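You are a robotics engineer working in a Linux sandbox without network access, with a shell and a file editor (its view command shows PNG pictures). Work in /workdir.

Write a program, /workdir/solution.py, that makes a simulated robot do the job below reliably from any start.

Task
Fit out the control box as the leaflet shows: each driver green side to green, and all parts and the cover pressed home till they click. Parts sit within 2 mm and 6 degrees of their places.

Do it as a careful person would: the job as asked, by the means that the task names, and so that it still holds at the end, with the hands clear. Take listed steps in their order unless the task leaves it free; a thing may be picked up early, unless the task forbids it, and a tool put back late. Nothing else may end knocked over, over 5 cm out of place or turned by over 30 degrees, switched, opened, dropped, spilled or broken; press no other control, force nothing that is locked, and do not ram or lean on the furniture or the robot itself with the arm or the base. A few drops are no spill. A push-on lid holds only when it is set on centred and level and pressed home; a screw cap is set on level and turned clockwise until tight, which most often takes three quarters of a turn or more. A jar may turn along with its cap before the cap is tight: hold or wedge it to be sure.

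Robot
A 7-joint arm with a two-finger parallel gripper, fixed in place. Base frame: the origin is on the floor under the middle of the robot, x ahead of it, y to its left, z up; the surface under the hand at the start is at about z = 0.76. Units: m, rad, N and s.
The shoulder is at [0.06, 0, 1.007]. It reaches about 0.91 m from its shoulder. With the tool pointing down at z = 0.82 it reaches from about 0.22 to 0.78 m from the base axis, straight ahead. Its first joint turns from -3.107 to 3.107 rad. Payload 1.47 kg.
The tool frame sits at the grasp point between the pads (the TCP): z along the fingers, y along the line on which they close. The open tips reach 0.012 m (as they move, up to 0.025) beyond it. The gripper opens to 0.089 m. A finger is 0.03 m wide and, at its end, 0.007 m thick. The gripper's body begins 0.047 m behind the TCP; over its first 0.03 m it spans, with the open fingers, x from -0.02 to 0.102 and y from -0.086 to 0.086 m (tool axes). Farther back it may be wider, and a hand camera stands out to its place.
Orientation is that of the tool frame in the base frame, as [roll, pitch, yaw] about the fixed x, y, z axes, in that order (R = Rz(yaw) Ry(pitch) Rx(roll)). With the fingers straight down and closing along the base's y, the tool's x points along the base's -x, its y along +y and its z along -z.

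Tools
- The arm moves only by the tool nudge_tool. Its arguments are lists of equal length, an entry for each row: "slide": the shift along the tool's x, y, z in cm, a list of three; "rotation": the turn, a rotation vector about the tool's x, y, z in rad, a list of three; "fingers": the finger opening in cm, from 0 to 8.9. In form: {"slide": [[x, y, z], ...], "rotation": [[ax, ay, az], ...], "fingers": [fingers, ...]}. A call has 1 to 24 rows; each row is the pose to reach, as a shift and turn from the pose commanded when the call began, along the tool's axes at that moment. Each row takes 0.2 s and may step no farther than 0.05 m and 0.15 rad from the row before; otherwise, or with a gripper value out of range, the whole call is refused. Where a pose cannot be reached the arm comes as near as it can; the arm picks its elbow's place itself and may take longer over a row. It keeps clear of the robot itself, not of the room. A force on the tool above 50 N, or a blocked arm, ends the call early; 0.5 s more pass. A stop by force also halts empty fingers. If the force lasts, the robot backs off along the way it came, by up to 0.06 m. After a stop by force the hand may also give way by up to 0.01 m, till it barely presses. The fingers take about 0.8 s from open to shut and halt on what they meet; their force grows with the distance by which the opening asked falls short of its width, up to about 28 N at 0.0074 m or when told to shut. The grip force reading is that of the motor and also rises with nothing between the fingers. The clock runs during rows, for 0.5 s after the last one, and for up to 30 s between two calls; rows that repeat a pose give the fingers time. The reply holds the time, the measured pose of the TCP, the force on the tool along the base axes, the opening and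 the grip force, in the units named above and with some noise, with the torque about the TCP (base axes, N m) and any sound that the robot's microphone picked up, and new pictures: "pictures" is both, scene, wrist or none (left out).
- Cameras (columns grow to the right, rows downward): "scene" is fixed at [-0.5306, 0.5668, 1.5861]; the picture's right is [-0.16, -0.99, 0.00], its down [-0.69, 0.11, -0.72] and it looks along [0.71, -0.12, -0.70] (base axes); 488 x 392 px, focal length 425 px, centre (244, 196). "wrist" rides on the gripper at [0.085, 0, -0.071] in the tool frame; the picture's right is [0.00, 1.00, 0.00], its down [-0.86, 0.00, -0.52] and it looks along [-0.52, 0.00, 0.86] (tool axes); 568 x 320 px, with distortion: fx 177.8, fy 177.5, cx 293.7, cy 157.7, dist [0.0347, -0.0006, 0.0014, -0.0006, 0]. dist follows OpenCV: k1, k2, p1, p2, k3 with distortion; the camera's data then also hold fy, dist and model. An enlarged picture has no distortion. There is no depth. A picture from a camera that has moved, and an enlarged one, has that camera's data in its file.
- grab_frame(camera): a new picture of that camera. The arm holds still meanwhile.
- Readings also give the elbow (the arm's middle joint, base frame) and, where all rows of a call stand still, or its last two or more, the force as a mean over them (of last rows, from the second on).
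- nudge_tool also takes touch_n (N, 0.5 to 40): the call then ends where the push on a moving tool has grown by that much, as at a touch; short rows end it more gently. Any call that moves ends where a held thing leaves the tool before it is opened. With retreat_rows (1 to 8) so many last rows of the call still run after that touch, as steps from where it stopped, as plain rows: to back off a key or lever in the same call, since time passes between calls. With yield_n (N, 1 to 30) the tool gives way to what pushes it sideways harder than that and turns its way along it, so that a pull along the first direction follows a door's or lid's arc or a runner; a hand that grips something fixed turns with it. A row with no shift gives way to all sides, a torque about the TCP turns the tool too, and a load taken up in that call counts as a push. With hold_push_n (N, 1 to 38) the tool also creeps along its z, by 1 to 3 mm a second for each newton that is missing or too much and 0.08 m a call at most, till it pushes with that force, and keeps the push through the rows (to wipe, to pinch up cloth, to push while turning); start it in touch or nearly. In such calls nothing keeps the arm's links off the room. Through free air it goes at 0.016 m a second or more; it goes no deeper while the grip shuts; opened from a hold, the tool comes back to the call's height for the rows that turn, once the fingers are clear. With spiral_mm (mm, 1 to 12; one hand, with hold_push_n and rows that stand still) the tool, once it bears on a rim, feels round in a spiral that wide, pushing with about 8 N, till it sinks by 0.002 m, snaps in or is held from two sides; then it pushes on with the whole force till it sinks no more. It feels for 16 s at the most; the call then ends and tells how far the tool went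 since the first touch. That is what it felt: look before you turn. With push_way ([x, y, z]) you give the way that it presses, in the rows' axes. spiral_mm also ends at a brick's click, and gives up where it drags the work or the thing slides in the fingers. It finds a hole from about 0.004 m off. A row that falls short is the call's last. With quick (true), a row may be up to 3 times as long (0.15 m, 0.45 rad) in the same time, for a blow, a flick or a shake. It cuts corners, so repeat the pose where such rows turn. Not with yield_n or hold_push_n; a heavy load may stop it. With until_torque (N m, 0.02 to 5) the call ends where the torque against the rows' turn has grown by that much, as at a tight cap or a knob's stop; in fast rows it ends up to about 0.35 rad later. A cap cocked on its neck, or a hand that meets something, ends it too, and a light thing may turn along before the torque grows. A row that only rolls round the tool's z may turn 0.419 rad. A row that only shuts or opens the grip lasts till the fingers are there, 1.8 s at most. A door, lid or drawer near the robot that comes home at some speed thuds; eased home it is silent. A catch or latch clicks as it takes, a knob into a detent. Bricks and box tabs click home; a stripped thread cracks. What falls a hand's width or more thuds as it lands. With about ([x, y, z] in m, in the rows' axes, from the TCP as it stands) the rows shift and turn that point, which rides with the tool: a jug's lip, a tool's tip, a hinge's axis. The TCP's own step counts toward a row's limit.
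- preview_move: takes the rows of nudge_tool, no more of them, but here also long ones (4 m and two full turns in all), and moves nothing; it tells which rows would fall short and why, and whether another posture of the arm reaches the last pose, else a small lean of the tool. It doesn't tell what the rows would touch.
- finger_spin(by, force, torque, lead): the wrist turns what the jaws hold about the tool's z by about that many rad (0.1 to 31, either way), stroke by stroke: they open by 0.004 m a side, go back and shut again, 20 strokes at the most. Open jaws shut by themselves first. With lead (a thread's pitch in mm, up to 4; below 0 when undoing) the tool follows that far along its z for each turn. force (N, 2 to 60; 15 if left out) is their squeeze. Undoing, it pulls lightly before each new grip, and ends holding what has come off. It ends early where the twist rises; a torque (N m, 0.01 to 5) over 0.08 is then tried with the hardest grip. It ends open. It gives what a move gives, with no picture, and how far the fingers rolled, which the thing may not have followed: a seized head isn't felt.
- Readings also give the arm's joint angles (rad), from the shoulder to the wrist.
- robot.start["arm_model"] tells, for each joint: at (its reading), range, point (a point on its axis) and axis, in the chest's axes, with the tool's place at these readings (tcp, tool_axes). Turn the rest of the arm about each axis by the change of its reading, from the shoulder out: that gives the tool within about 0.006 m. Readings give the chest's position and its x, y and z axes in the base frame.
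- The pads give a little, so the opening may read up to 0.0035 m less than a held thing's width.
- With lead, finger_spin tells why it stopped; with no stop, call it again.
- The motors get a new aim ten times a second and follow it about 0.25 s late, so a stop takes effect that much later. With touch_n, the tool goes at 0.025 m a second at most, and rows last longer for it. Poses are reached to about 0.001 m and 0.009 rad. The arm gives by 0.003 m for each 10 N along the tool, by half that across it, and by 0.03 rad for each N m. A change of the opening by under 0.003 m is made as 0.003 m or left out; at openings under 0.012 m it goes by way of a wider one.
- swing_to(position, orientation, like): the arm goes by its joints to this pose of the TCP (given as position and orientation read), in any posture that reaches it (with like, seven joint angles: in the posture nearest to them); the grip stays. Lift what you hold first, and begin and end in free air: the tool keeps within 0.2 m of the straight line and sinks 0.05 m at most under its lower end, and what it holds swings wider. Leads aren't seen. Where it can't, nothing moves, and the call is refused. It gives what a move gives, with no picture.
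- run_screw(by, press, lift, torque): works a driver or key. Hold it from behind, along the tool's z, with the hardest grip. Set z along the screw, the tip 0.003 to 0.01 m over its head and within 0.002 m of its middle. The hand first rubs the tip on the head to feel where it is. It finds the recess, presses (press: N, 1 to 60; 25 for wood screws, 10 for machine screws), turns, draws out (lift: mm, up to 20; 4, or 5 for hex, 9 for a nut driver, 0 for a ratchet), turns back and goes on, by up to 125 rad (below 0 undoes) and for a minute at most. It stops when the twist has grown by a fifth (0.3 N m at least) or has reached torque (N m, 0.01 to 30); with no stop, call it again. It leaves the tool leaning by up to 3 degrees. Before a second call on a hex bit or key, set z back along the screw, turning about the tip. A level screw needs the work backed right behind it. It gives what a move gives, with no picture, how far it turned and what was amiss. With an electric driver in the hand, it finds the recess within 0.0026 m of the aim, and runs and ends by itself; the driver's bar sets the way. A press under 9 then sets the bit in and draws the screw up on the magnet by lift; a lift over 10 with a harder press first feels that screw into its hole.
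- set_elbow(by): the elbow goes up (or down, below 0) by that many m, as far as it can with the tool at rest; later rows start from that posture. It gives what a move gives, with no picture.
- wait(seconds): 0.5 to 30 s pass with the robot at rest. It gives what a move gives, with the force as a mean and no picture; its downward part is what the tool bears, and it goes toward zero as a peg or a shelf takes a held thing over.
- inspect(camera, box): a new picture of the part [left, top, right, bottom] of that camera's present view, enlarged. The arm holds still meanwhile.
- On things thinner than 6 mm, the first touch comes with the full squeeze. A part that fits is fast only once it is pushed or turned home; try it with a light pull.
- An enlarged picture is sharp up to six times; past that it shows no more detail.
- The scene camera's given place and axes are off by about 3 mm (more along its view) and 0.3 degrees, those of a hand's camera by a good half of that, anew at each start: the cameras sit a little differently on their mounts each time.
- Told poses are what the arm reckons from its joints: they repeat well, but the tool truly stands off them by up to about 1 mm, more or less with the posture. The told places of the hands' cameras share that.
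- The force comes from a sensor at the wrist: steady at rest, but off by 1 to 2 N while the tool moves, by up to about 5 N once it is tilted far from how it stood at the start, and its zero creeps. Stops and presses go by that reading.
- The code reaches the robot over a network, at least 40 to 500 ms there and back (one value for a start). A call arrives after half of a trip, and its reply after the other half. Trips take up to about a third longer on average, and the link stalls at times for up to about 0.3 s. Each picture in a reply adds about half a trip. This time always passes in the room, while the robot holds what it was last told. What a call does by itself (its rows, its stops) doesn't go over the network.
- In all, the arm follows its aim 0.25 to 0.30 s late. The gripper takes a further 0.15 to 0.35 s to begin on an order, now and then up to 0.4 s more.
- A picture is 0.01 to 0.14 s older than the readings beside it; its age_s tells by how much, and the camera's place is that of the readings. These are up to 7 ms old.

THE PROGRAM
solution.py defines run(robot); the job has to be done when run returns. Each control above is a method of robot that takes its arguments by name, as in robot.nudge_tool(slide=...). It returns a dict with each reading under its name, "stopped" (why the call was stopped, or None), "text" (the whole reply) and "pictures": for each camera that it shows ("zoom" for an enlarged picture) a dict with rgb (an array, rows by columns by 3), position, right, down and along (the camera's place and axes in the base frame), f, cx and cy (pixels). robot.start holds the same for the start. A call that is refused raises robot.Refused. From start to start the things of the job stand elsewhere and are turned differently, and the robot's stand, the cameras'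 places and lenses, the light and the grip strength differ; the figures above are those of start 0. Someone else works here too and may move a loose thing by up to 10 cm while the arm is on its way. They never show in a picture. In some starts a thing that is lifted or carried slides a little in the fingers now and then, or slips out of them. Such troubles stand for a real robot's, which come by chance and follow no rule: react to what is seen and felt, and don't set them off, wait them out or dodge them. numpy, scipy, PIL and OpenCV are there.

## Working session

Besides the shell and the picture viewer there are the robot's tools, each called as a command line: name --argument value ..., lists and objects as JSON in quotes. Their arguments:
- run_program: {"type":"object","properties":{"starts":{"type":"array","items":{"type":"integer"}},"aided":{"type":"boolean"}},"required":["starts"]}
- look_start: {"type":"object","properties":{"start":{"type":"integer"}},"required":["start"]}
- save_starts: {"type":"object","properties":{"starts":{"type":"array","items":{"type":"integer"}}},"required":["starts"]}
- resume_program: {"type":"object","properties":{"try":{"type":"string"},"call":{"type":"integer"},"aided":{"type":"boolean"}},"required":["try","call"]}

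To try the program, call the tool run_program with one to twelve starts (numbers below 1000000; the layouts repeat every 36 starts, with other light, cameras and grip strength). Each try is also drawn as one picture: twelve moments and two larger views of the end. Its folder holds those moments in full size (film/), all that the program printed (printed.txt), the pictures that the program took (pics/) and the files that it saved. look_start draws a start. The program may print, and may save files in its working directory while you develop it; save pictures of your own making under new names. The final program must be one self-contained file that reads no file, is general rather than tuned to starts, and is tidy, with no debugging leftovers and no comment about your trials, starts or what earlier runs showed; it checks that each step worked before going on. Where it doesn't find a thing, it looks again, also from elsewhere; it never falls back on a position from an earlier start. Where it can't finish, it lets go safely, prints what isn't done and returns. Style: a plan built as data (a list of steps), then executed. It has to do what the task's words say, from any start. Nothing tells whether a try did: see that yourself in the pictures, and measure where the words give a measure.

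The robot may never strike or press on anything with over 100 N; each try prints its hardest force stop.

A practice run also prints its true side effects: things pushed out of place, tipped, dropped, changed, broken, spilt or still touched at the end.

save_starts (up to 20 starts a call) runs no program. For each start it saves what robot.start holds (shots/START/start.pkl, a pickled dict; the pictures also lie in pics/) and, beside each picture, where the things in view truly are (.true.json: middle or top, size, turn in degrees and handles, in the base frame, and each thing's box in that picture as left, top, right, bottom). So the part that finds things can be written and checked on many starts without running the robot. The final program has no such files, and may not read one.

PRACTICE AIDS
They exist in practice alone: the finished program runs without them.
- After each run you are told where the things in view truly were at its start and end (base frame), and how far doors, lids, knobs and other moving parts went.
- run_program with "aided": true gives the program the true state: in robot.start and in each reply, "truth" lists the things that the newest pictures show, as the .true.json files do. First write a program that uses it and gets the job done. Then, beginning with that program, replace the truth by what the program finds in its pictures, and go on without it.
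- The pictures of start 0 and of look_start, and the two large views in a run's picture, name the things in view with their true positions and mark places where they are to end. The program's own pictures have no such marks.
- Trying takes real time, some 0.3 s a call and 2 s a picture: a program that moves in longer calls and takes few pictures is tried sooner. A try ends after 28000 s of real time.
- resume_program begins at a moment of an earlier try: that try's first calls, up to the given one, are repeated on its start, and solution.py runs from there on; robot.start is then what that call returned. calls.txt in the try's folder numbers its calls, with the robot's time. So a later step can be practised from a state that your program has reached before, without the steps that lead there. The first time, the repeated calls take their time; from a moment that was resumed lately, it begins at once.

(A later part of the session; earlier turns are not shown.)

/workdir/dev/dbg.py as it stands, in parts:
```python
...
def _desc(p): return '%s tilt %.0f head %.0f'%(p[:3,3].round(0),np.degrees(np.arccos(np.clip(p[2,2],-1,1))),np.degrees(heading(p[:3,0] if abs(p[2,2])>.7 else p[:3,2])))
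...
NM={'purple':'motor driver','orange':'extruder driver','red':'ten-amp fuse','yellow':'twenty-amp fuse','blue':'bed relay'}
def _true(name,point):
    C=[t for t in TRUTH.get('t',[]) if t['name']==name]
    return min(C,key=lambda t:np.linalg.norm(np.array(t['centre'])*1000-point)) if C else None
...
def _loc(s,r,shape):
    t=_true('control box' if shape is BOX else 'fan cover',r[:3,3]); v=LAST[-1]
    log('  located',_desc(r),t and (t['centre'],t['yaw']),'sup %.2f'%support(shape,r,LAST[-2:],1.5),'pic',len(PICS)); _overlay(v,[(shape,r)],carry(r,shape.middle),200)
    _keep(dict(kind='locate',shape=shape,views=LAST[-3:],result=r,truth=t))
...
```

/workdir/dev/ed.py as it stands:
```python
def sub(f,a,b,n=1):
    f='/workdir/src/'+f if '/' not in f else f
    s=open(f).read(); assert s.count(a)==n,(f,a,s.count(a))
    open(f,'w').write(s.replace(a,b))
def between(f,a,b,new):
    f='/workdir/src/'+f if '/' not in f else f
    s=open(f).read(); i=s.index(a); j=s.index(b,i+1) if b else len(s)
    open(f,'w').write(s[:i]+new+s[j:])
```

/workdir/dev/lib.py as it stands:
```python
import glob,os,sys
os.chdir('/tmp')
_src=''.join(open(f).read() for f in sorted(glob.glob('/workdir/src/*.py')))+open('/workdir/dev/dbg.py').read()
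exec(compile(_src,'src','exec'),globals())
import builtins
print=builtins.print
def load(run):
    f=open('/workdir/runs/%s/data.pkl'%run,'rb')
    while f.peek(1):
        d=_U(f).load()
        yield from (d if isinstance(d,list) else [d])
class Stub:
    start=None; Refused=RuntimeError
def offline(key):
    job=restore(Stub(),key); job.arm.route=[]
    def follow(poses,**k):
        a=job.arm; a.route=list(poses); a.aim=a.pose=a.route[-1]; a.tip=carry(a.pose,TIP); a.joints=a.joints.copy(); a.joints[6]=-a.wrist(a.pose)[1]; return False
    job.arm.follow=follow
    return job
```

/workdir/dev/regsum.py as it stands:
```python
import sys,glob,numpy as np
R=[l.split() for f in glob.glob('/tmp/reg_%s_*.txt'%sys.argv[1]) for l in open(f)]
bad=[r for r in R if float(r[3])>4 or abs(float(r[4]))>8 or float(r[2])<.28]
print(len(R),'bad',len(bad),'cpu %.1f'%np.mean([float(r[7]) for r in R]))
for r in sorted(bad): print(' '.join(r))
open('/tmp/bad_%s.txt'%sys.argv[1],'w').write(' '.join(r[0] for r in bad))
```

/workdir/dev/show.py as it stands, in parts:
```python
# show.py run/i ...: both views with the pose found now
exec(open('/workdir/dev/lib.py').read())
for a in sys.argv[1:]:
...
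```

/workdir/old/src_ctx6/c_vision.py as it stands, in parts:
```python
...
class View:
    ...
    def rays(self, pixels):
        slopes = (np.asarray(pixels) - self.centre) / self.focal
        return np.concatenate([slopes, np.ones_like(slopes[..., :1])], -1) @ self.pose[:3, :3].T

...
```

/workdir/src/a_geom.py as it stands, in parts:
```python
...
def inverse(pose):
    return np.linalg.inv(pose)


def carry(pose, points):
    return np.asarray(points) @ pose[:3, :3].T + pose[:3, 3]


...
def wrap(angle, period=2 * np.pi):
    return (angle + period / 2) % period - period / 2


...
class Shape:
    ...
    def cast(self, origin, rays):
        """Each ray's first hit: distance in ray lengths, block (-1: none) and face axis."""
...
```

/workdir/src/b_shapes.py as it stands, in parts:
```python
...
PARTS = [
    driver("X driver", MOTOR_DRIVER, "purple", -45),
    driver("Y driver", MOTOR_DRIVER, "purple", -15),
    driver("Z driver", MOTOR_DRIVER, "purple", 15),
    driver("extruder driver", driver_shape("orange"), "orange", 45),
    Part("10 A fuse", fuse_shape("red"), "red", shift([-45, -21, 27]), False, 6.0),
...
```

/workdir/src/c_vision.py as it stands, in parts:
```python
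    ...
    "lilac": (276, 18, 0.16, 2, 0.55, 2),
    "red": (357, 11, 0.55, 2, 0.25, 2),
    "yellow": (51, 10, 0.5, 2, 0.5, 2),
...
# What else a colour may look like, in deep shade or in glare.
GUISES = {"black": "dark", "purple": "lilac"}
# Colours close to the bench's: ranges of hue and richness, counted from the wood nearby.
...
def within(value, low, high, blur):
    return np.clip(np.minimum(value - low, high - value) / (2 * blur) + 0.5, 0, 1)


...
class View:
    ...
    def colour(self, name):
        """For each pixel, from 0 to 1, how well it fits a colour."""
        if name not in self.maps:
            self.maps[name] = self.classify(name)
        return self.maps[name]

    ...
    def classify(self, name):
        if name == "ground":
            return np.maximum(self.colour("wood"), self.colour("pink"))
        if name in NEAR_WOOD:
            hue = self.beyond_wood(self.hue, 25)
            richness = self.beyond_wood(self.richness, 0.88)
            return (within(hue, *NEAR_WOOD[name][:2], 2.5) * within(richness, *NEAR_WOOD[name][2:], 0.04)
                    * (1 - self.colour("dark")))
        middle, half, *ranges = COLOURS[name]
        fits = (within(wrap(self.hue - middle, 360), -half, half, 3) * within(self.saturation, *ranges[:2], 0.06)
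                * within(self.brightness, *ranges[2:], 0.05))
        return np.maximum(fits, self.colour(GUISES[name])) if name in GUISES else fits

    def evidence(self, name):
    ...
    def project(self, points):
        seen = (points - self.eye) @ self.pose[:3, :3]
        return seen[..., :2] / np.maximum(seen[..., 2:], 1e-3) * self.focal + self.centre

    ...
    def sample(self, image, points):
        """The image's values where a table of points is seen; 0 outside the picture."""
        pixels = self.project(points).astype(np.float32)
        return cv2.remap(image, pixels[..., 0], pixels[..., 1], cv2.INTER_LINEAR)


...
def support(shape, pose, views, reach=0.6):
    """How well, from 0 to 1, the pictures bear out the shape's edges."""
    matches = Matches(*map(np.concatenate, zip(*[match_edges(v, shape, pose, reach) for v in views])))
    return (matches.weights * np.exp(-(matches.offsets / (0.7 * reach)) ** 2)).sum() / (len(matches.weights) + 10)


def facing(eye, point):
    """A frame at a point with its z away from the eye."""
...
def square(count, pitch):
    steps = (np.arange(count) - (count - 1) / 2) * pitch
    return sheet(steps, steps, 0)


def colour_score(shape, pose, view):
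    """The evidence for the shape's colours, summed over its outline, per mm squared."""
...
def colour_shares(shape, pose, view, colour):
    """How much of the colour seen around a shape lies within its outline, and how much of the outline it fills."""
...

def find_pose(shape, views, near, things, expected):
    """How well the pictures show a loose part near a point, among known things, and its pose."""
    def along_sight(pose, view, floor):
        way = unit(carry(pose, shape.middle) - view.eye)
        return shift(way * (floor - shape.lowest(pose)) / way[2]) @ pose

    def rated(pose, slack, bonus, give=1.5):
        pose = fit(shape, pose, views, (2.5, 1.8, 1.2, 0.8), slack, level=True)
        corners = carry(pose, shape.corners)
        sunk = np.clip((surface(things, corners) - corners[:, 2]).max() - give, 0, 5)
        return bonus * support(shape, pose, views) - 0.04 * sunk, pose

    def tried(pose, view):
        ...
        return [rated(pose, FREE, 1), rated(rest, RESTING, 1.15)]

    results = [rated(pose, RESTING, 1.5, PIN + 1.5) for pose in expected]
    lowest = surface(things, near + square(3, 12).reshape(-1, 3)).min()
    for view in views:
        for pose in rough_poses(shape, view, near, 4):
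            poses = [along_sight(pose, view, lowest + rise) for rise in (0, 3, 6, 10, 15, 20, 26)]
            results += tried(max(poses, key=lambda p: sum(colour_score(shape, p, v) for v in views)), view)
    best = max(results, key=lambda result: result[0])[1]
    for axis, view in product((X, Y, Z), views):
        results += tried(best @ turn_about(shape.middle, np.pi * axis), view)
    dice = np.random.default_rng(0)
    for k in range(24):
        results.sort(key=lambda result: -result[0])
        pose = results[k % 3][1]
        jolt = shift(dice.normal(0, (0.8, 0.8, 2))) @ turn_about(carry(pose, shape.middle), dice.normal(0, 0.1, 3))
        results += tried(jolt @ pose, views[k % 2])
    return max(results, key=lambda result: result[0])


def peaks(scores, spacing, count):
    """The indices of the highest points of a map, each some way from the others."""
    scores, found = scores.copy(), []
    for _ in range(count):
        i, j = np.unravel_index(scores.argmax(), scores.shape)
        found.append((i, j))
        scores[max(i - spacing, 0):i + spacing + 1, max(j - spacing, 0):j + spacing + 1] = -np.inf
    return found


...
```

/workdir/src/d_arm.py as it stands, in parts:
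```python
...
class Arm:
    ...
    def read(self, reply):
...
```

View /tmp/m.png

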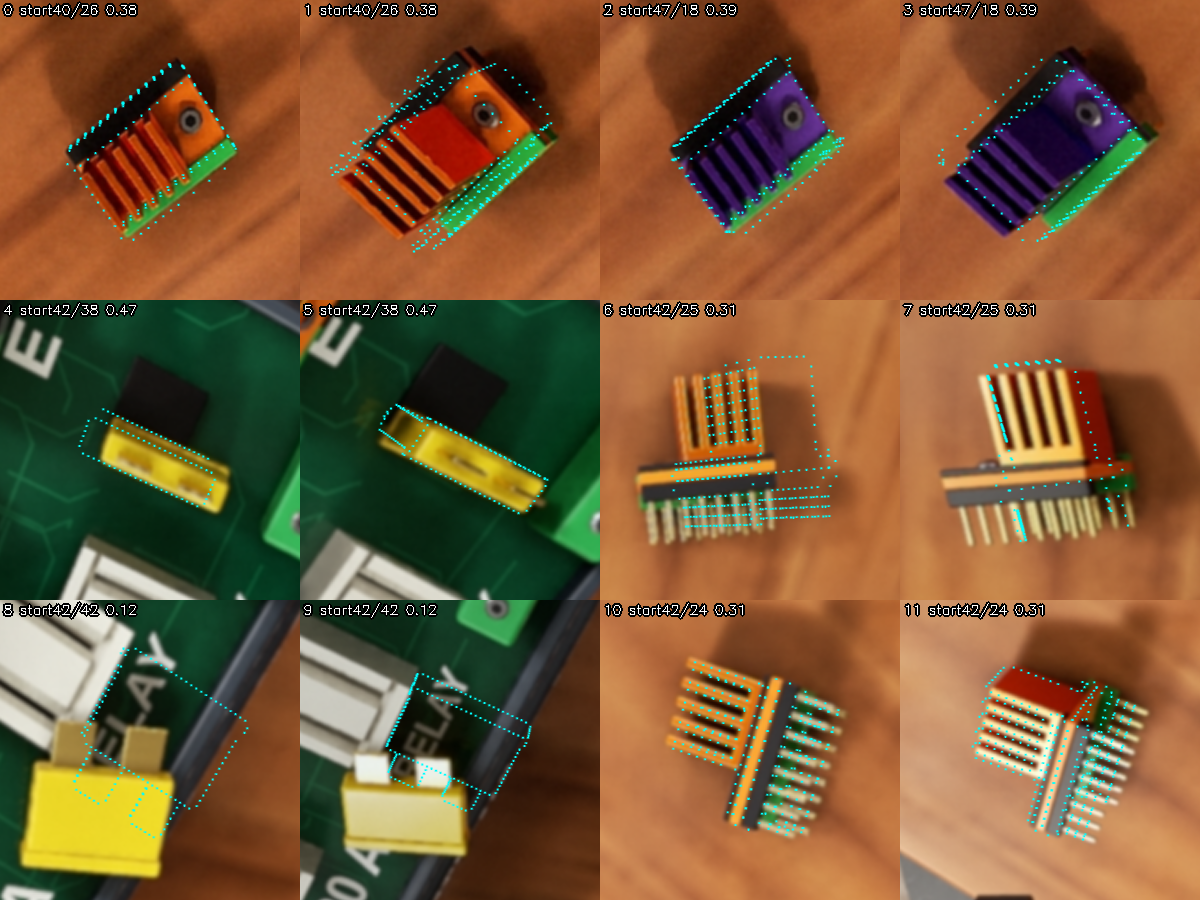

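```bash
cd /workdir && cat > /tmp/t.py <<'E'
exec(open('/workdir/dev/lib.py').read())
names={id(p.shape):p for p in PARTS}
src=open('/workdir/src/c_vision.py').read(); i=src.index('def find_pose'); j=src.index('def peaks')
exec(src[i:j].replace('def find_pose','def allp').replace('    return max(results, key=lambda result: result[0])','    return results'))
for a in sys.argv[1:]:
    run,i=a.split('/'); d=list(load(run))[int(i)]; part=names[id(d['shape'])]
    TRUTH['t']=d['truth']; t=_true(NM[part.colour],d['near']); print(a,t['centre'],t['tilt'])
    R=sorted(allp(d['shape'],d['views'],d['near'],d['things'],[]),key=lambda r:-r[0]); S=[]
    for s,p in R:
        if all(np.trace(p[:3,:3].T@q[:3,:3])<2.8 or np.linalg.norm((p-q)[:3,3])>3 for q in S) and len(S)<6:
            S.append(p); print('  %.2f'%s,'e %.1f'%np.linalg.norm(carry(p,part.shape.middle)-np.array(t['centre'])*1000),_desc(p),np.ravel([colour_shares(part.shape,p,v,part.colour) for v in d['views']]),np.array([colour_score(part.shape,p,v) for v in d['views']]).round())
E
python3 /tmp/t.py 039_start40/26 039_start47/18 039_start42/38 039_start42/25 031_start18/2 037_start54/0
```

```text
039_start40/26 [0.624, -0.425, 0.771] 0
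  0.38 e 1.6 [ 625. -424.  777.] tilt 180 head 0 [0.93 0.43 0.78 0.33] [141.  27.]
  0.34 e 2.9 [ 625. -424.  768.] tilt 3 head 0 [0.86 0.42 0.85 0.35] [123.  53.]
  0.32 e 3.8 [ 625. -423.  769.] tilt 29 head 2 [0.83 0.41 0.7  0.32] [114.  58.]
  0.25 e 2.0 [ 625. -427.  766.] tilt 0 head -0 [0.82 0.38 0.81 0.34] [74. 68.]
  0.18 e 3.9 [ 625. -424.  773.] tilt 170 head 0 [0.93 0.42 0.7  0.31] [114.  42.]
  0.17 e 2.5 [ 625. -430.  777.] tilt 136 head -5 [0.78 0.36 0.68 0.31] [50. 51.]
039_start47/18 [0.538, -0.423, 0.771] 0
  0.39 e 1.2 [ 538. -424.  777.] tilt 162 head -3 [0.93 0.45 0.88 0.5 ] [185. 168.]
  0.36 e 0.5 [ 538. -423.  766.] tilt 0 head -3 [0.93 0.49 0.94 0.5 ] [200. 213.]
  0.29 e 5.2 [ 538. -422.  771.] tilt 26 head -1 [0.91 0.49 0.88 0.52] [168. 189.]
  0.27 e 3.5 [ 539. -423.  780.] tilt 175 head -2 [0.93 0.45 0.89 0.45] [167. 104.]
  0.21 e 2.5 [ 538. -423.  774.] tilt 170 head -3 [0.93 0.48 0.84 0.47] [184. 146.]
  0.16 e 0.7 [ 538. -423.  766.] tilt 0 head 175 [0.93 0.48 0.79 0.51] [107. 108.]
039_start42/38 [0.545, 0.089, 0.787] 180
  0.47 e 3.8 [548.  92. 782.] tilt 2 head -13 [0.81 0.64 0.9  0.77] [57. 75.]
  0.46 e 4.2 [547.  93. 784.] tilt 0 head 168 [0.76 0.63 0.9  0.76] [52. 73.]
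  0.46 e 1.5 [547.  89. 784.] tilt 0 head -12 [0.91 0.76 0.87 0.74] [73. 71.]
  0.45 e 1.6 [547.  89. 784.] tilt 0 head 168 [0.91 0.76 0.87 0.74] [72. 71.]
  0.40 e 6.5 [547.  95. 786.] tilt 8 head -12 [0.65 0.6  0.92 0.75] [43. 73.]
  0.37 e 3.9 [547.  89. 780.] tilt 3 head -14 [0.9  0.75 0.88 0.79] [73. 77.]
039_start42/25 [0.431, 0.319, 0.767] 102
  0.31 e 10.7 [439. 318. 776.] tilt 97 head 112 [0.63 0.21 0.63 0.27] [-79. -44.]
  0.28 e 8.5 [439. 317. 772.] tilt 98 head 110 [0.62 0.22 0.69 0.31] [-66. -22.]
  0.27 e 0.3 [433. 314. 768.] tilt 102 head 112 [0.79 0.37 0.79 0.21] [144. -36.]
  0.23 e 3.2 [433. 314. 772.] tilt 106 head 113 [0.8  0.34 0.61 0.16] [117. -85.]
  0.22 e 13.7 [438. 319. 779.] tilt 96 head 114 [0.65 0.21 0.42 0.17] [-89. -86.]
  0.21 e 8.0 [439. 317. 772.] tilt 99 head 111 [0.8  0.29 0.66 0.31] [-38. -27.]
031_start18/2 [0.492, -0.414, 0.77] 95
  0.35 e 4.7 [ 487. -414.  777.] tilt 112 head -2 [0.87 0.49 0.92 0.6 ] [ 69. 136.]
  0.34 e 6.6 [ 488. -415.  780.] tilt 127 head 2 [0.9  0.44 0.9  0.61] [ 44. 114.]
  0.29 e 2.5 [ 485. -414.  774.] tilt 111 head -2 [0.77 0.43 0.92 0.62] [ 29. 148.]
  0.28 e 0.4 [ 486. -414.  771.] tilt 95 head -3 [0.93 0.55 0.93 0.43] [154. 160.]
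  0.27 e 2.2 [ 485. -413.  772.] tilt 97 head -5 [0.9  0.53 0.91 0.53] [73. 82.]
  0.13 e 2.0 [ 493. -415.  777.] tilt 180 head -101 [0.92 0.41 0.88 0.43] [19. 87.]
037_start54/0 [0.529, 0.336, 0.768] 80
  0.32 e 2.7 [531. 343. 770.] tilt 90 head -111 [0.84 0.47 0.93 0.43] [ 75. 117.]
  0.28 e 4.8 [528. 345. 770.] tilt 96 head -110 [0.66 0.4  0.89 0.43] [22. 90.]
  0.25 e 6.9 [529. 344. 774.] tilt 85 head -115 [0.83 0.34 0.85 0.65] [-25. 117.]
  0.25 e 7.7 [532. 343. 776.] tilt 97 head -108 [0.68 0.41 0.9  0.4 ] [15. 72.]
  0.24 e 5.2 [530. 344. 773.] tilt 100 head -106 [0.81 0.48 0.89 0.42] [41. 60.]
  0.24 e 4.3 [528. 345. 767.] tilt 89 head -110 [0.72 0.43 0.93 0.46] [ 43. 153.]
```

```bash
cd /workdir && cat > /tmp/e.py <<'E'
exec(open('/workdir/dev/ed.py').read())
sub('c_vision.py','''        return bonus * support(shape, pose, views) - 0.04 * sunk, pose
''','''        score = bonus * support(shape, pose, views) - 0.04 * sunk
        return score + 0.25 * sum(colour_score(shape, pose, view) for view in views) / shape.radius ** 2, score, pose
''')
sub('c_vision.py','''    best = max(results, key=lambda result: result[0])[1]''','''    best = max(results, key=lambda result: result[0])[2]''')
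sub('c_vision.py','pose = results[k % 3][1]','pose = results[k % 3][2]')
sub('c_vision.py','''views[k % 2])
    return max(results, key=lambda result: result[0])
''','''views[k % 2])
    return max(results, key=lambda result: result[0])[1:]
''')
E
python3 /tmp/e.py
cat > /tmp/t.py <<'E'
exec(open('/workdir/dev/lib.py').read())
# colours inside the held orange driver / lying one in glare
for run,kind,idx in (('039_start42','pose',24),('039_start42','pose',25)):
    d=list(load(run))[idx]
    for v in d['views']:
        pose=d['result'][1] if idx==24 else list(load(run))[24]['result'][1]
        sh=d['shape']; points = carry(facing(v.eye, carry(pose, sh.middle)), square(50, sh.radius / 24)); rays=(points-v.eye).reshape(-1,3)
        hit,block,face=sh.cast(carry(inverse(pose),v.eye),rays@pose[:3,:3]); own=(block>=0)&(sh.colour[block]==sh.colours.index('orange'))
        H,S,B,O=[v.sample(m,points).ravel() for m in (v.hue,v.saturation,v.brightness,v.colour('orange'))]
        k=own&(O<.5)&(B>.7); out=block<0
        print(run,idx,own.sum(),k.sum(),'h',np.percentile(H[k],[10,50,90]),'s',np.percentile(S[k],[10,50,90]),'b',np.percentile(B[k],[10,50,90]),'| wood',np.percentile(H[out],[10,90]),np.percentile(S[out],[10,90]),np.percentile(B[out],[50,95]))
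for r in sorted(glob.glob('/workdir/runs/039*')):
    run=r.split('/')[-1]; n=0
    for i,d in enumerate(load(run)):
        if d['kind']=='held' and d['shape'] is PARTS[3].shape:
            n+=1
            if n!=2: continue
            v=d['view']; pose=d['tool']@d['after']; sh=d['shape']; points = carry(facing(v.eye, carry(pose, sh.middle)), square(50, sh.radius / 24)); rays=(points-v.eye).reshape(-1,3)
            hit,block,face=sh.cast(carry(inverse(pose),v.eye),rays@pose[:3,:3]); own=(block>=0)&(sh.colour[block]==sh.colours.index('orange'))
            H,S,B,O=[v.sample(m,points).ravel() for m in (v.hue,v.saturation,v.brightness,v.colour('orange'))]
            k=own&(O<.5)&(B>.7)
            if k.sum(): print(run,i,'sup %.2f'%support(sh,pose,[v]),own.sum(),k.sum(),'h',np.percentile(H[k],[10,50,90]),'s',np.percentile(S[k],[10,50,90]),'b',np.percentile(B[k],[10,50,90]))
E
python3 /tmp/t.py
```

```text
039_start42 24 226 30 h [26.51 28.87 31.45] s [0.68 0.7  0.73] b [0.72 0.8  0.87] | wood [22.54 28.99] [0.6  0.73] [0.7  0.79]
039_start42 24 460 222 h [23.37 32.38 42.52] s [0.23 0.39 0.52] b [0.75 0.91 0.98] | wood [22.08 28.31] [0.43 0.78] [0.77 0.82]
039_start42 25 315 46 h [25.23 29.08 33.13] s [0.69 0.72 0.74] b [0.72 0.78 0.84] | wood [23.08 27.18] [0.62 0.72] [0.67 0.75]
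039_start42 25 469 169 h [29.65 36.18 39.14] s [0.4  0.53 0.63] b [0.73 0.91 0.97] | wood [22.84 29.47] [0.55 0.78] [0.69 0.76]
039_start42 29 sup 0.43 458 3 h [23.43 23.64 29.04] s [0.15 0.68 0.72] b [0.73 0.74 0.78]
039_start43 29 sup 0.37 471 8 h [ 9.79 11.09 29.1 ] s [0.67 0.97 0.99] b [0.77 0.81 0.85]
039_start45 33 sup 0.46 468 1 h [32.86 32.86 32.86] s [0.69 0.69 0.69] b [0.73 0.73 0.73]
039_start47 32 sup 0.44 482 11 h [ 8.88 21.66 31.48] s [0.3  0.71 0.8 ] b [0.71 0.72 0.77]
039_start48 23 sup 0.26 434 56 h [ 9.11  9.97 12.53] s [0.67 0.95 1.  ] b [0.75 0.8  0.84]
```

```bash
cd /workdir && cat > /tmp/e.py <<'E'
exec(open('/workdir/dev/ed.py').read())
sub('c_vision.py','''    "red": (357''','''    "peach": (34, 12, 0.15, 0.62, 0.86, 2),
    "red": (357''')
sub('c_vision.py','"purple": "lilac"}','"purple": "lilac", "orange": "peach"}')
sub('c_vision.py','''            self.maps[name] = self.classify(name)
''','''            self.maps[name] = np.maximum(self.classify(name), self.colour(GUISES[name]) if name in GUISES else 0)
''')
sub('c_vision.py','''        fits = (within(wrap(self.hue''','''        return (within(wrap(self.hue''')
sub('c_vision.py','''        return np.maximum(fits, self.colour(GUISES[name])) if name in GUISES else fits
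''','')
E
python3 /tmp/e.py; export OMP_NUM_THREADS=1 OPENBLAS_NUM_THREADS=1; (timeout 570 python3 dev/reg.py b 0 & timeout 570 python3 dev/reg.py b 1; wait); python3 dev/regsum.py b
```

```text
345 bad 9 cpu 3.2
031_start18/2 purple 0.27 0.4 0 95 20 3.1
037_start41/10 purple 0.27 0.7 0 0 0 3.5
037_start41/7 purple 0.27 0.3 0 0 0 3.2
038_start42/4 orange 0.19 0.7 0 102 0 3.4
039_start40/26 orange 0.36 1.6 180 0 0 3.5
039_start42/24 orange 0.26 0.6 0 102 0 4.5
039_start42/25 orange 0.27 0.2 0 102 61 4.2
039_start42/38 yellow 0.45 2.2 -176 180 179 2.2
039_start45/12 purple 0.27 1.1 -0 119 4 3.7
```

```bash
cd /workdir && cat > /tmp/t.py <<'E'
exec(open('/workdir/dev/lib.py').read())
rows=[]
for a in sys.argv[1:]:
    run,i=a.split('/'); d=list(load(run))[int(i)]; row=[]
    for v in d['views']:
        h,w=v.hue.shape; c=v.project(carry(d['result'][1],d['shape'].middle)).astype(int); x0=int(np.clip(c[0]-150,0,w-300)); y0=int(np.clip(c[1]-150,0,h-300))
        m=np.dstack([v.colour('peach'),v.classify('orange'),v.colour('ground')*.4])
        row+=[(im[y0:y0+300,x0:x0+300,::-1]*255).clip(0,255).astype(np.uint8) for im in (v.rgb,m)]
        print(a,v.hue.shape,v.pic['gain'],np.median(v.brightness),colour_shares(d['shape'],d['result'][1],v,'orange'))
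    rows.append(np.concatenate(row,1))
cv2.imwrite('/tmp/m.png',np.concatenate(rows))
E
python3 /tmp/t.py 038_start42/4 039_start42/24 037_start41/11
```

```text
038_start42/4 (319, 568) 1.0596999 0.83162344 (np.float32(0.28933188), np.float32(0.36024204))
038_start42/4 (319, 568) 1.0596999 0.8064186 (np.float32(0.41788602), np.float32(0.338583))
039_start42/24 (319, 568) 0.99155426 0.761135 (np.float32(0.71790606), np.float32(0.30944154))
039_start42/24 (319, 568) 0.99155426 0.79294974 (np.float32(0.41039973), np.float32(0.34293118))
037_start41/11 (319, 568) 1.0641228 0.752121 (np.float32(0.49020055), np.float32(0.43761057))
037_start41/11 (319, 568) 1.0641228 0.7944078 (np.float32(0.40966687), np.float32(0.45141566))
```

View /tmp/m.png

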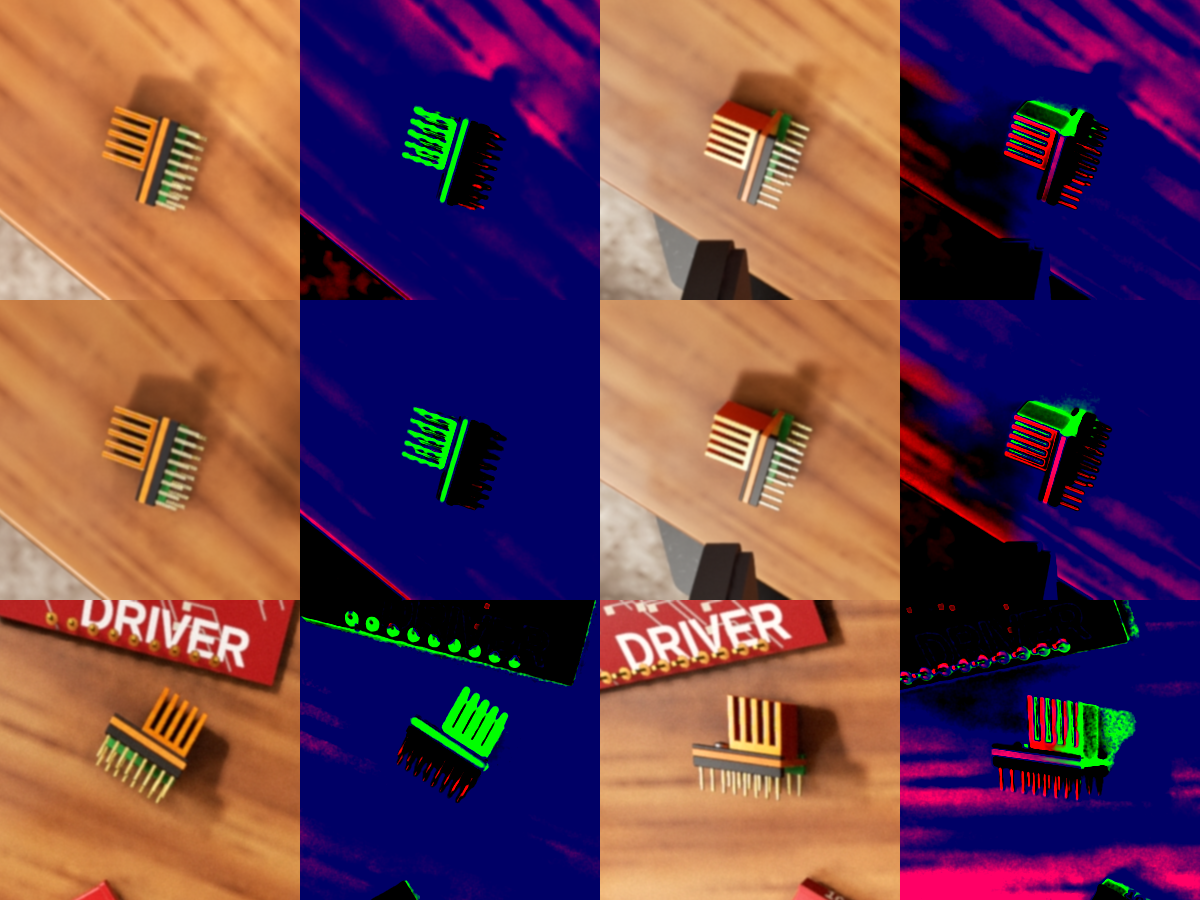

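```bash
cd /workdir && cat > /tmp/e.py <<'E'
exec(open('/workdir/dev/ed.py').read())
sub('c_vision.py','"peach": (34, 12, 0.15, 0.62, 0.86, 2)','"peach": (37, 9, 0.15, 0.62, 0.85, 2)')
sub('c_vision.py','''            self.maps[name] = np.maximum(self.classify(name), self.colour(GUISES[name]) if name in GUISES else 0)
''','''            guise = self.colour(GUISES[name]) * (1 - self.colour("ground")) if name in GUISES else 0
            self.maps[name] = np.maximum(self.classify(name), guise)
''')
E
python3 /tmp/e.py; grep -h orange /tmp/reg_a_*.txt | awk '{print $1}' > /tmp/or.txt; export OMP_NUM_THREADS=1 OPENBLAS_NUM_THREADS=1; (python3 dev/reg.py c 0 /tmp/or.txt & python3 dev/reg.py c 1 /tmp/or.txt; wait); python3 dev/regsum.py c; join <(cat /tmp/reg_a_*.txt | sort | cut -d' ' -f1,3) <(cat /tmp/reg_c_*.txt | sort| cut -d' ' -f1,3) | awk '{d=$3-$2; if (d>0.015||d<-0.015) print}' | tr '\n' ';'
```

```text
72 bad 3 cpu 3.6
039_start40/26 orange 0.36 1.6 180 0 0 3.3
039_start42/24 orange 0.26 0.6 3 102 3 4.0
039_start42/25 orange 0.27 0.3 0 102 61 3.7
037_start41/11 0.27 0.32;037_start46/13 0.40 0.35;038_start45/4 0.39 0.41;039_start42/25 0.23 0.27;039_start45/29 0.36 0.39;039_start47/26 0.47 0.45;039_start47/29 0.43 0.36;
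```

```bash
cd /workdir && ls && wc -l src/*
```

```text
__pycache__
ck
dev
old
pics
runs
shots
solution.py
src
start0
  180 src/a_geom.py
   71 src/b_shapes.py
  403 src/c_vision.py
  261 src/d_arm.py
  310 src/e_room.py
  459 src/f_hand.py
  229 src/g_job.py
   39 src/z_main.py
 1952 total
```

```bash
cd /workdir && cat src/g_job.py src/z_main.py
```

```text
# ---------------------------------------------------------------- the job

class Job:
    """The steps that the plan is made of."""

    def __init__(self, robot):
        self.arm = Arm(robot)
        self.room = Room(self.arm)
        self.hand = Hand(self.arm, self.room)
        self.drawn = self.closed = False
        self.mishaps = 0

    def look_round(self):
        self.arm.grip(32)
        self.room.overview()
        self.room.survey()
        self.room.measure_box()
        self.hand.choose_stage()
        self.room.stale, self.mishaps = False, 0

    def recover(self):
        """Free the hand after a mishap, and look round again if things may have moved."""
        self.hand.recover()
        self.mishaps += 1
        if self.hand.stage is not None and (self.room.stale or self.mishaps > 3):
            self.look_round()

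    def draw_box_near(self):
        """If a socket is too far to be reached from straight above, slide the box a little by its nearest one."""
        arm, room, hand = self.arm, self.room, self.hand
        box = room.poses[BOX]
        farthest = max((carry(box, part.seat[:3, 3]) for part in PARTS), key=lambda seat: gap(seat, arm.shoulder))
        short = gap(farthest, arm.shoulder) - 690
        if short < 8 or self.drawn:
            return
        grasps = []
        for part, sign in product(PARTS[:4], (1, -1)):
            seat = box @ part.seat
            cheeks = carry(seat, [lattice([-8, 0, 8], [side * 12.55], [-5, -1]) for side in (-1, 1)])
            grasp = Grasp(seat @ tool_at(-6 * Z, grip_axes(sign * Y)), 32, 25.1, cheeks)
            grasps.append((grasp, abs(part.seat[0, 3]) / 30))
        hand.take_from_above(hand.choose(grasps)[0], BOX, box)
        pull, self.drawn = shift(min(short, 40) * unit((arm.shoulder - farthest) * [1, 1, 0])), True
        try:
            arm.follow(glide(arm.aim, pull @ arm.aim, pace=3), touch_n=15)
        finally:
            hand.let_go()
        hand.start_afresh()
        room.locate(BOX)
        room.survey()

    # ------------------------------------------------------------ the parts

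    def box_view(self, point, size=115):
        """A picture of the box around a point of it, past the fingers and the part that they hold."""
        arm, room, hand = self.arm, self.room, self.hand
        others = [(fingers_shape(hand.grasp.width), arm.pose)] + room.parts()
        if room.carried is not COVER:
            others.append((room.carried, arm.pose @ hand.held))
        return arm.look(carry(room.poses[BOX], point), size, others)

    def see_box(self, views, least=0.22):
        """Measure the box with the hand turned as it will work, so that the camera's errors cancel."""
        boxes = [self.room.poses[BOX] @ shift(3 * way) for way in AROUND]
        boxes = [fit(BOX, box, views, (3, 2, 1.2, 0.8, 0.6), (20, 20, 1, 0.002, 0.002, 0.5)) for box in boxes]
        box = max(boxes, key=lambda pose: support(BOX, pose, views, 1))
        if support(BOX, box, views, 1) < least:
            return False
        self.room.poses[BOX] = box
        return True

    def tool_over(self, seat, offset):
        """The tool's pose that has the held thing at an offset from its seat in the box."""
        return self.room.poses[BOX] @ seat @ shift(offset) @ inverse(self.hand.held)

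    def line_up(self, part):
        """Bring the held part over its socket; gives its seat, turned as suits the hand."""
        arm, room, hand = self.arm, self.room, self.hand
        seats = [part.seat] if part.keyed else [part.seat @ flip for flip in FLIPS]
        tools = [self.tool_over(seat, 0 * Z) for seat in seats]
        seat = seats[room.best(tools, [hand.seat_cost(tool) for tool in tools])]
        middle = 0.7 * seat[:3, 3]
        for _ in range(2):
            above = self.tool_over(seat, (PIN + 36) * Z)
            back = [shift(-way * above[:3, 0]) @ above for way in (30, 15, 0)]
            room.travel(back[room.best(back, [0, 1, 2])])
            hand.check_hold()
            hand.see_held(part.shape)
            view = self.box_view(middle)
            if self.see_box([view]):
                break
            room.locate(BOX)
        arm.move(self.tool_over(seat, (PIN + 30) * Z), pace=15)
        arm.move(self.tool_over(seat, (PIN + 12) * Z), pace=10)
        if not self.see_box([view, self.box_view(middle)]):
            raise Trouble("the box is not where it was seen")
        return seat

    def touch_off(self, part, seat):
        """Touch the socket's rim with the pins: that tells how far they are from the camera."""
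        arm, hand = self.arm, self.hand
        hand.check_hold()
        hand.see_held(part.shape)
        if abs(hand.held[2, 2]) < 0.85:
            raise Trouble(f"the {part.name} has turned in the fingers")
        arm.move(self.tool_over(seat, [0, 2.7, PIN + 5]), pace=10)
        if not arm.feel(self.tool_over(seat, [0, 2.7, PIN - 4]), 2.5):
            raise Trouble("the pins missed the socket")
        eye, pose = hand.see_held(part.shape), arm.pose @ hand.held
        sight = unit(carry(pose, -PIN * Z) - eye)
        height = part.shape.lowest(inverse(self.room.poses[BOX] @ seat) @ pose) - 0.3
        hand.held = inverse(arm.pose) @ shift(-sight * height / sight[2]) @ pose
        arm.rise(3)

    def plug_in(self, part):
        """Put the held part's pins in their slots, push and let go; tells whether it clicked."""
        arm, hand = self.arm, self.hand
        seat = self.line_up(part)
        for aside in (0, 0, 1.1, -1.1, 2.2, -2.2):
            self.touch_off(part, seat)
            arm.move(self.tool_over(seat, [aside, 0, PIN + 2]))
            arm.feel(self.tool_over(seat, [aside, 0, PIN - 4]), 4)
            clicked, sunk = arm.press(40, PIN + 2, firm=0, balk=20)
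            if clicked or sunk > 1.3:
                hand.let_go()
                return clicked
            arm.rise(8)
        raise Trouble("the pins won't go in")

    def press_home(self, part, force):
        """Press on a part that stands in its socket with the shut fingertips; tells whether it is home."""
        arm, room = self.arm, self.room
        seat = room.poses[BOX] @ part.seat
        top = carry(seat, [0, 3 * part.keyed, part.shape.hi[:, 2].max()])
        tools = [tool_at(top, tool_axes(heading(seat[:3, 0])) @ flip) for flip in FLIPS]
        tool = tools[room.best(tools, [-(t[:3, 0] @ arm.pose[:3, 0]) for t in tools])]
        room.travel(shift(16 * Z) @ tool)
        arm.grip(0)
        home = False
        if arm.feel(shift(-3 * Z) @ tool) and arm.tip[2] < top[2] + PIN + 4:
            home = arm.press(force, PIN)[0] or abs(arm.tip[2] - top[2] + 0.6) < 1.4
        arm.rise(30)
        arm.grip(30)
        return home

    def sits(self, part):
        """Whether a picture shows the part on its socket."""
        arm = self.arm
        seat = self.room.poses[BOX] @ part.seat
        view = arm.look(carry(seat, part.shape.middle), 55, [(fingers_shape(arm.width), arm.pose)] + self.room.parts())
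        return colour_shares(part.shape, seat, view, part.colour)[0] > 0.5

    def fit_part(self, part):
        room, hand = self.room, self.hand
        pose = hand.find(part)
        off = inverse(room.poses[BOX] @ part.seat) @ pose
        seen, clicked = gap(off[:3, 3], 0) < 2 and off[2, 3] < 4 and min(off[2, 2], abs(off[0, 0])) > 0.99, False
        if not seen:
            hand.take_upright(part, pose)
            clicked = self.plug_in(part)
        hand.last_seen = carry(room.poses[BOX] @ part.seat, part.shape.middle)
        # A part clicks before it is quite down, so each one is pressed from above. Two of three signs must agree.
        if sum((clicked or seen, self.press_home(part, FIRM if clicked else LIMIT), self.sits(part))) < 2:
            room.stale = True
            raise Trouble(f"the {part.name} is not home")
        room.fitted.append(part)
        hand.start_afresh()
        self.mishaps = 0

    # ------------------------------------------------------------ the cover

    def fan_grasp(self, pose):
        """The best way to take the cover by its fan, with the fingertips on its top."""
        room, grasps, costs = self.room, [], []
        for quarter, lean in product(range(4), np.arange(-4, 5) * 0.12):
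            side = turn(quarter * np.pi / 2 * Z)
            grip = side @ tool_at(44.6 * Z, grip_axes(Y, lean), TIP + 15 * np.sign(lean) * X)
            cheeks = carry(pose @ side, [lattice([-12, 0, 12], [y], [47, 50, 54]) for y in (-20, 20)])
            ends = [room.poses[BOX] @ COVER_SEAT @ shift(50 * Z) @ flip @ grip for flip in FLIPS]
            grasps.append(Grasp(pose @ grip, 54, 40, cheeks))
            costs.append(min(map(self.arm.strain, ends)) + 15 * abs(lean) + 10 * abs((pose @ grip)[2, 1])
                         + 2 * sum(np.allclose(pose @ grip, tool, atol=0.1, rtol=0.01) for tool in self.hand.failed))
        return grasps[room.best([grasp.tool for grasp in grasps], costs)]

    def hold_over_box(self):
        """Bring the held cover over the box; gives its seat, turned as suits the hand."""
        seats = [COVER_SEAT @ flip for flip in FLIPS]
        tools = [self.tool_over(seat, 50 * Z) for seat in seats]
        best = self.room.best(tools, [0, 0])
        self.room.travel(tools[best])
        self.hand.check_hold()
        self.hand.see_held(COVER)
        return seats[best]

    def box_stayed(self):
        """Whether the box, seen dimly through the held cover, still stands where it was measured."""
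        box = self.room.poses[BOX]
        seen = self.see_box([self.box_view(BOX.middle, 170)], 0.09) and gap(self.room.poses[BOX][:3, 3], box[:3, 3]) < 4
        self.room.poses[BOX] = box
        return seen

    def close_box(self):
        arm, room, hand = self.arm, self.room, self.hand
        if self.closed:
            return
        pose = room.locate(COVER)
        hand.take_from_above(self.fan_grasp(pose), COVER, pose, 3)
        arm.rise(20 if pose[2, 3] < BENCH + 3 else 55)
        seat = self.hold_over_box()
        if not self.box_stayed():
            room.locate(BOX)
            seat = self.hold_over_box()
        for aside in AROUND:
            arm.move(self.tool_over(seat, 1.5 * aside + 10 * Z), pace=8)
            hand.check_hold()
            hand.see_held(COVER)
            arm.move(self.tool_over(seat, 1.5 * aside + 8 * Z))
            if not arm.feel(self.tool_over(seat, 1.5 * aside - 6 * Z)):
                raise Trouble("the cover missed the box")
            self.closed = arm.press(LIMIT, 8)[0]
            if self.closed:
                hand.let_go()
                return
        raise Trouble("the cover won't click")

    def withdraw(self):
        self.arm.rise_to(150)


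# ---------------------------------------------------------------- the plan

Step = namedtuple("Step", "name action arguments tries")

PLAN = [
    Step("look the bench over", Job.look_round, (), 3),
    Step("bring the box within reach", Job.draw_box_near, (), 3),
    *[Step(f"fit the {part.name}", Job.fit_part, (part,), 20) for part in PARTS],
    Step("put on the cover", Job.close_box, (), 8),
    Step("take the hand away", Job.withdraw, (), 2),
]


def succeeds(action, robot, tries):
    """Try an action until it goes through; tells whether it did."""
    for _ in range(tries):
        try:
            action()
            return True
        except (Trouble, ValueError, robot.Refused) as trouble:
            print(f"  {trouble}")
    return False


def run(robot):
    job = Job(robot)
    for index, step in enumerate(PLAN):
        print(step.name)
        for _ in range(step.tries):
            if succeeds(lambda: step.action(job, *step.arguments), robot, 1):
                break
            succeeds(job.recover, robot, 4)
        else:
            succeeds(job.withdraw, robot, 2)
            print("Not done:", "; ".join(left.name for left in PLAN[index:-1]))
            return
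    print("The control box is fitted out and closed.")
```

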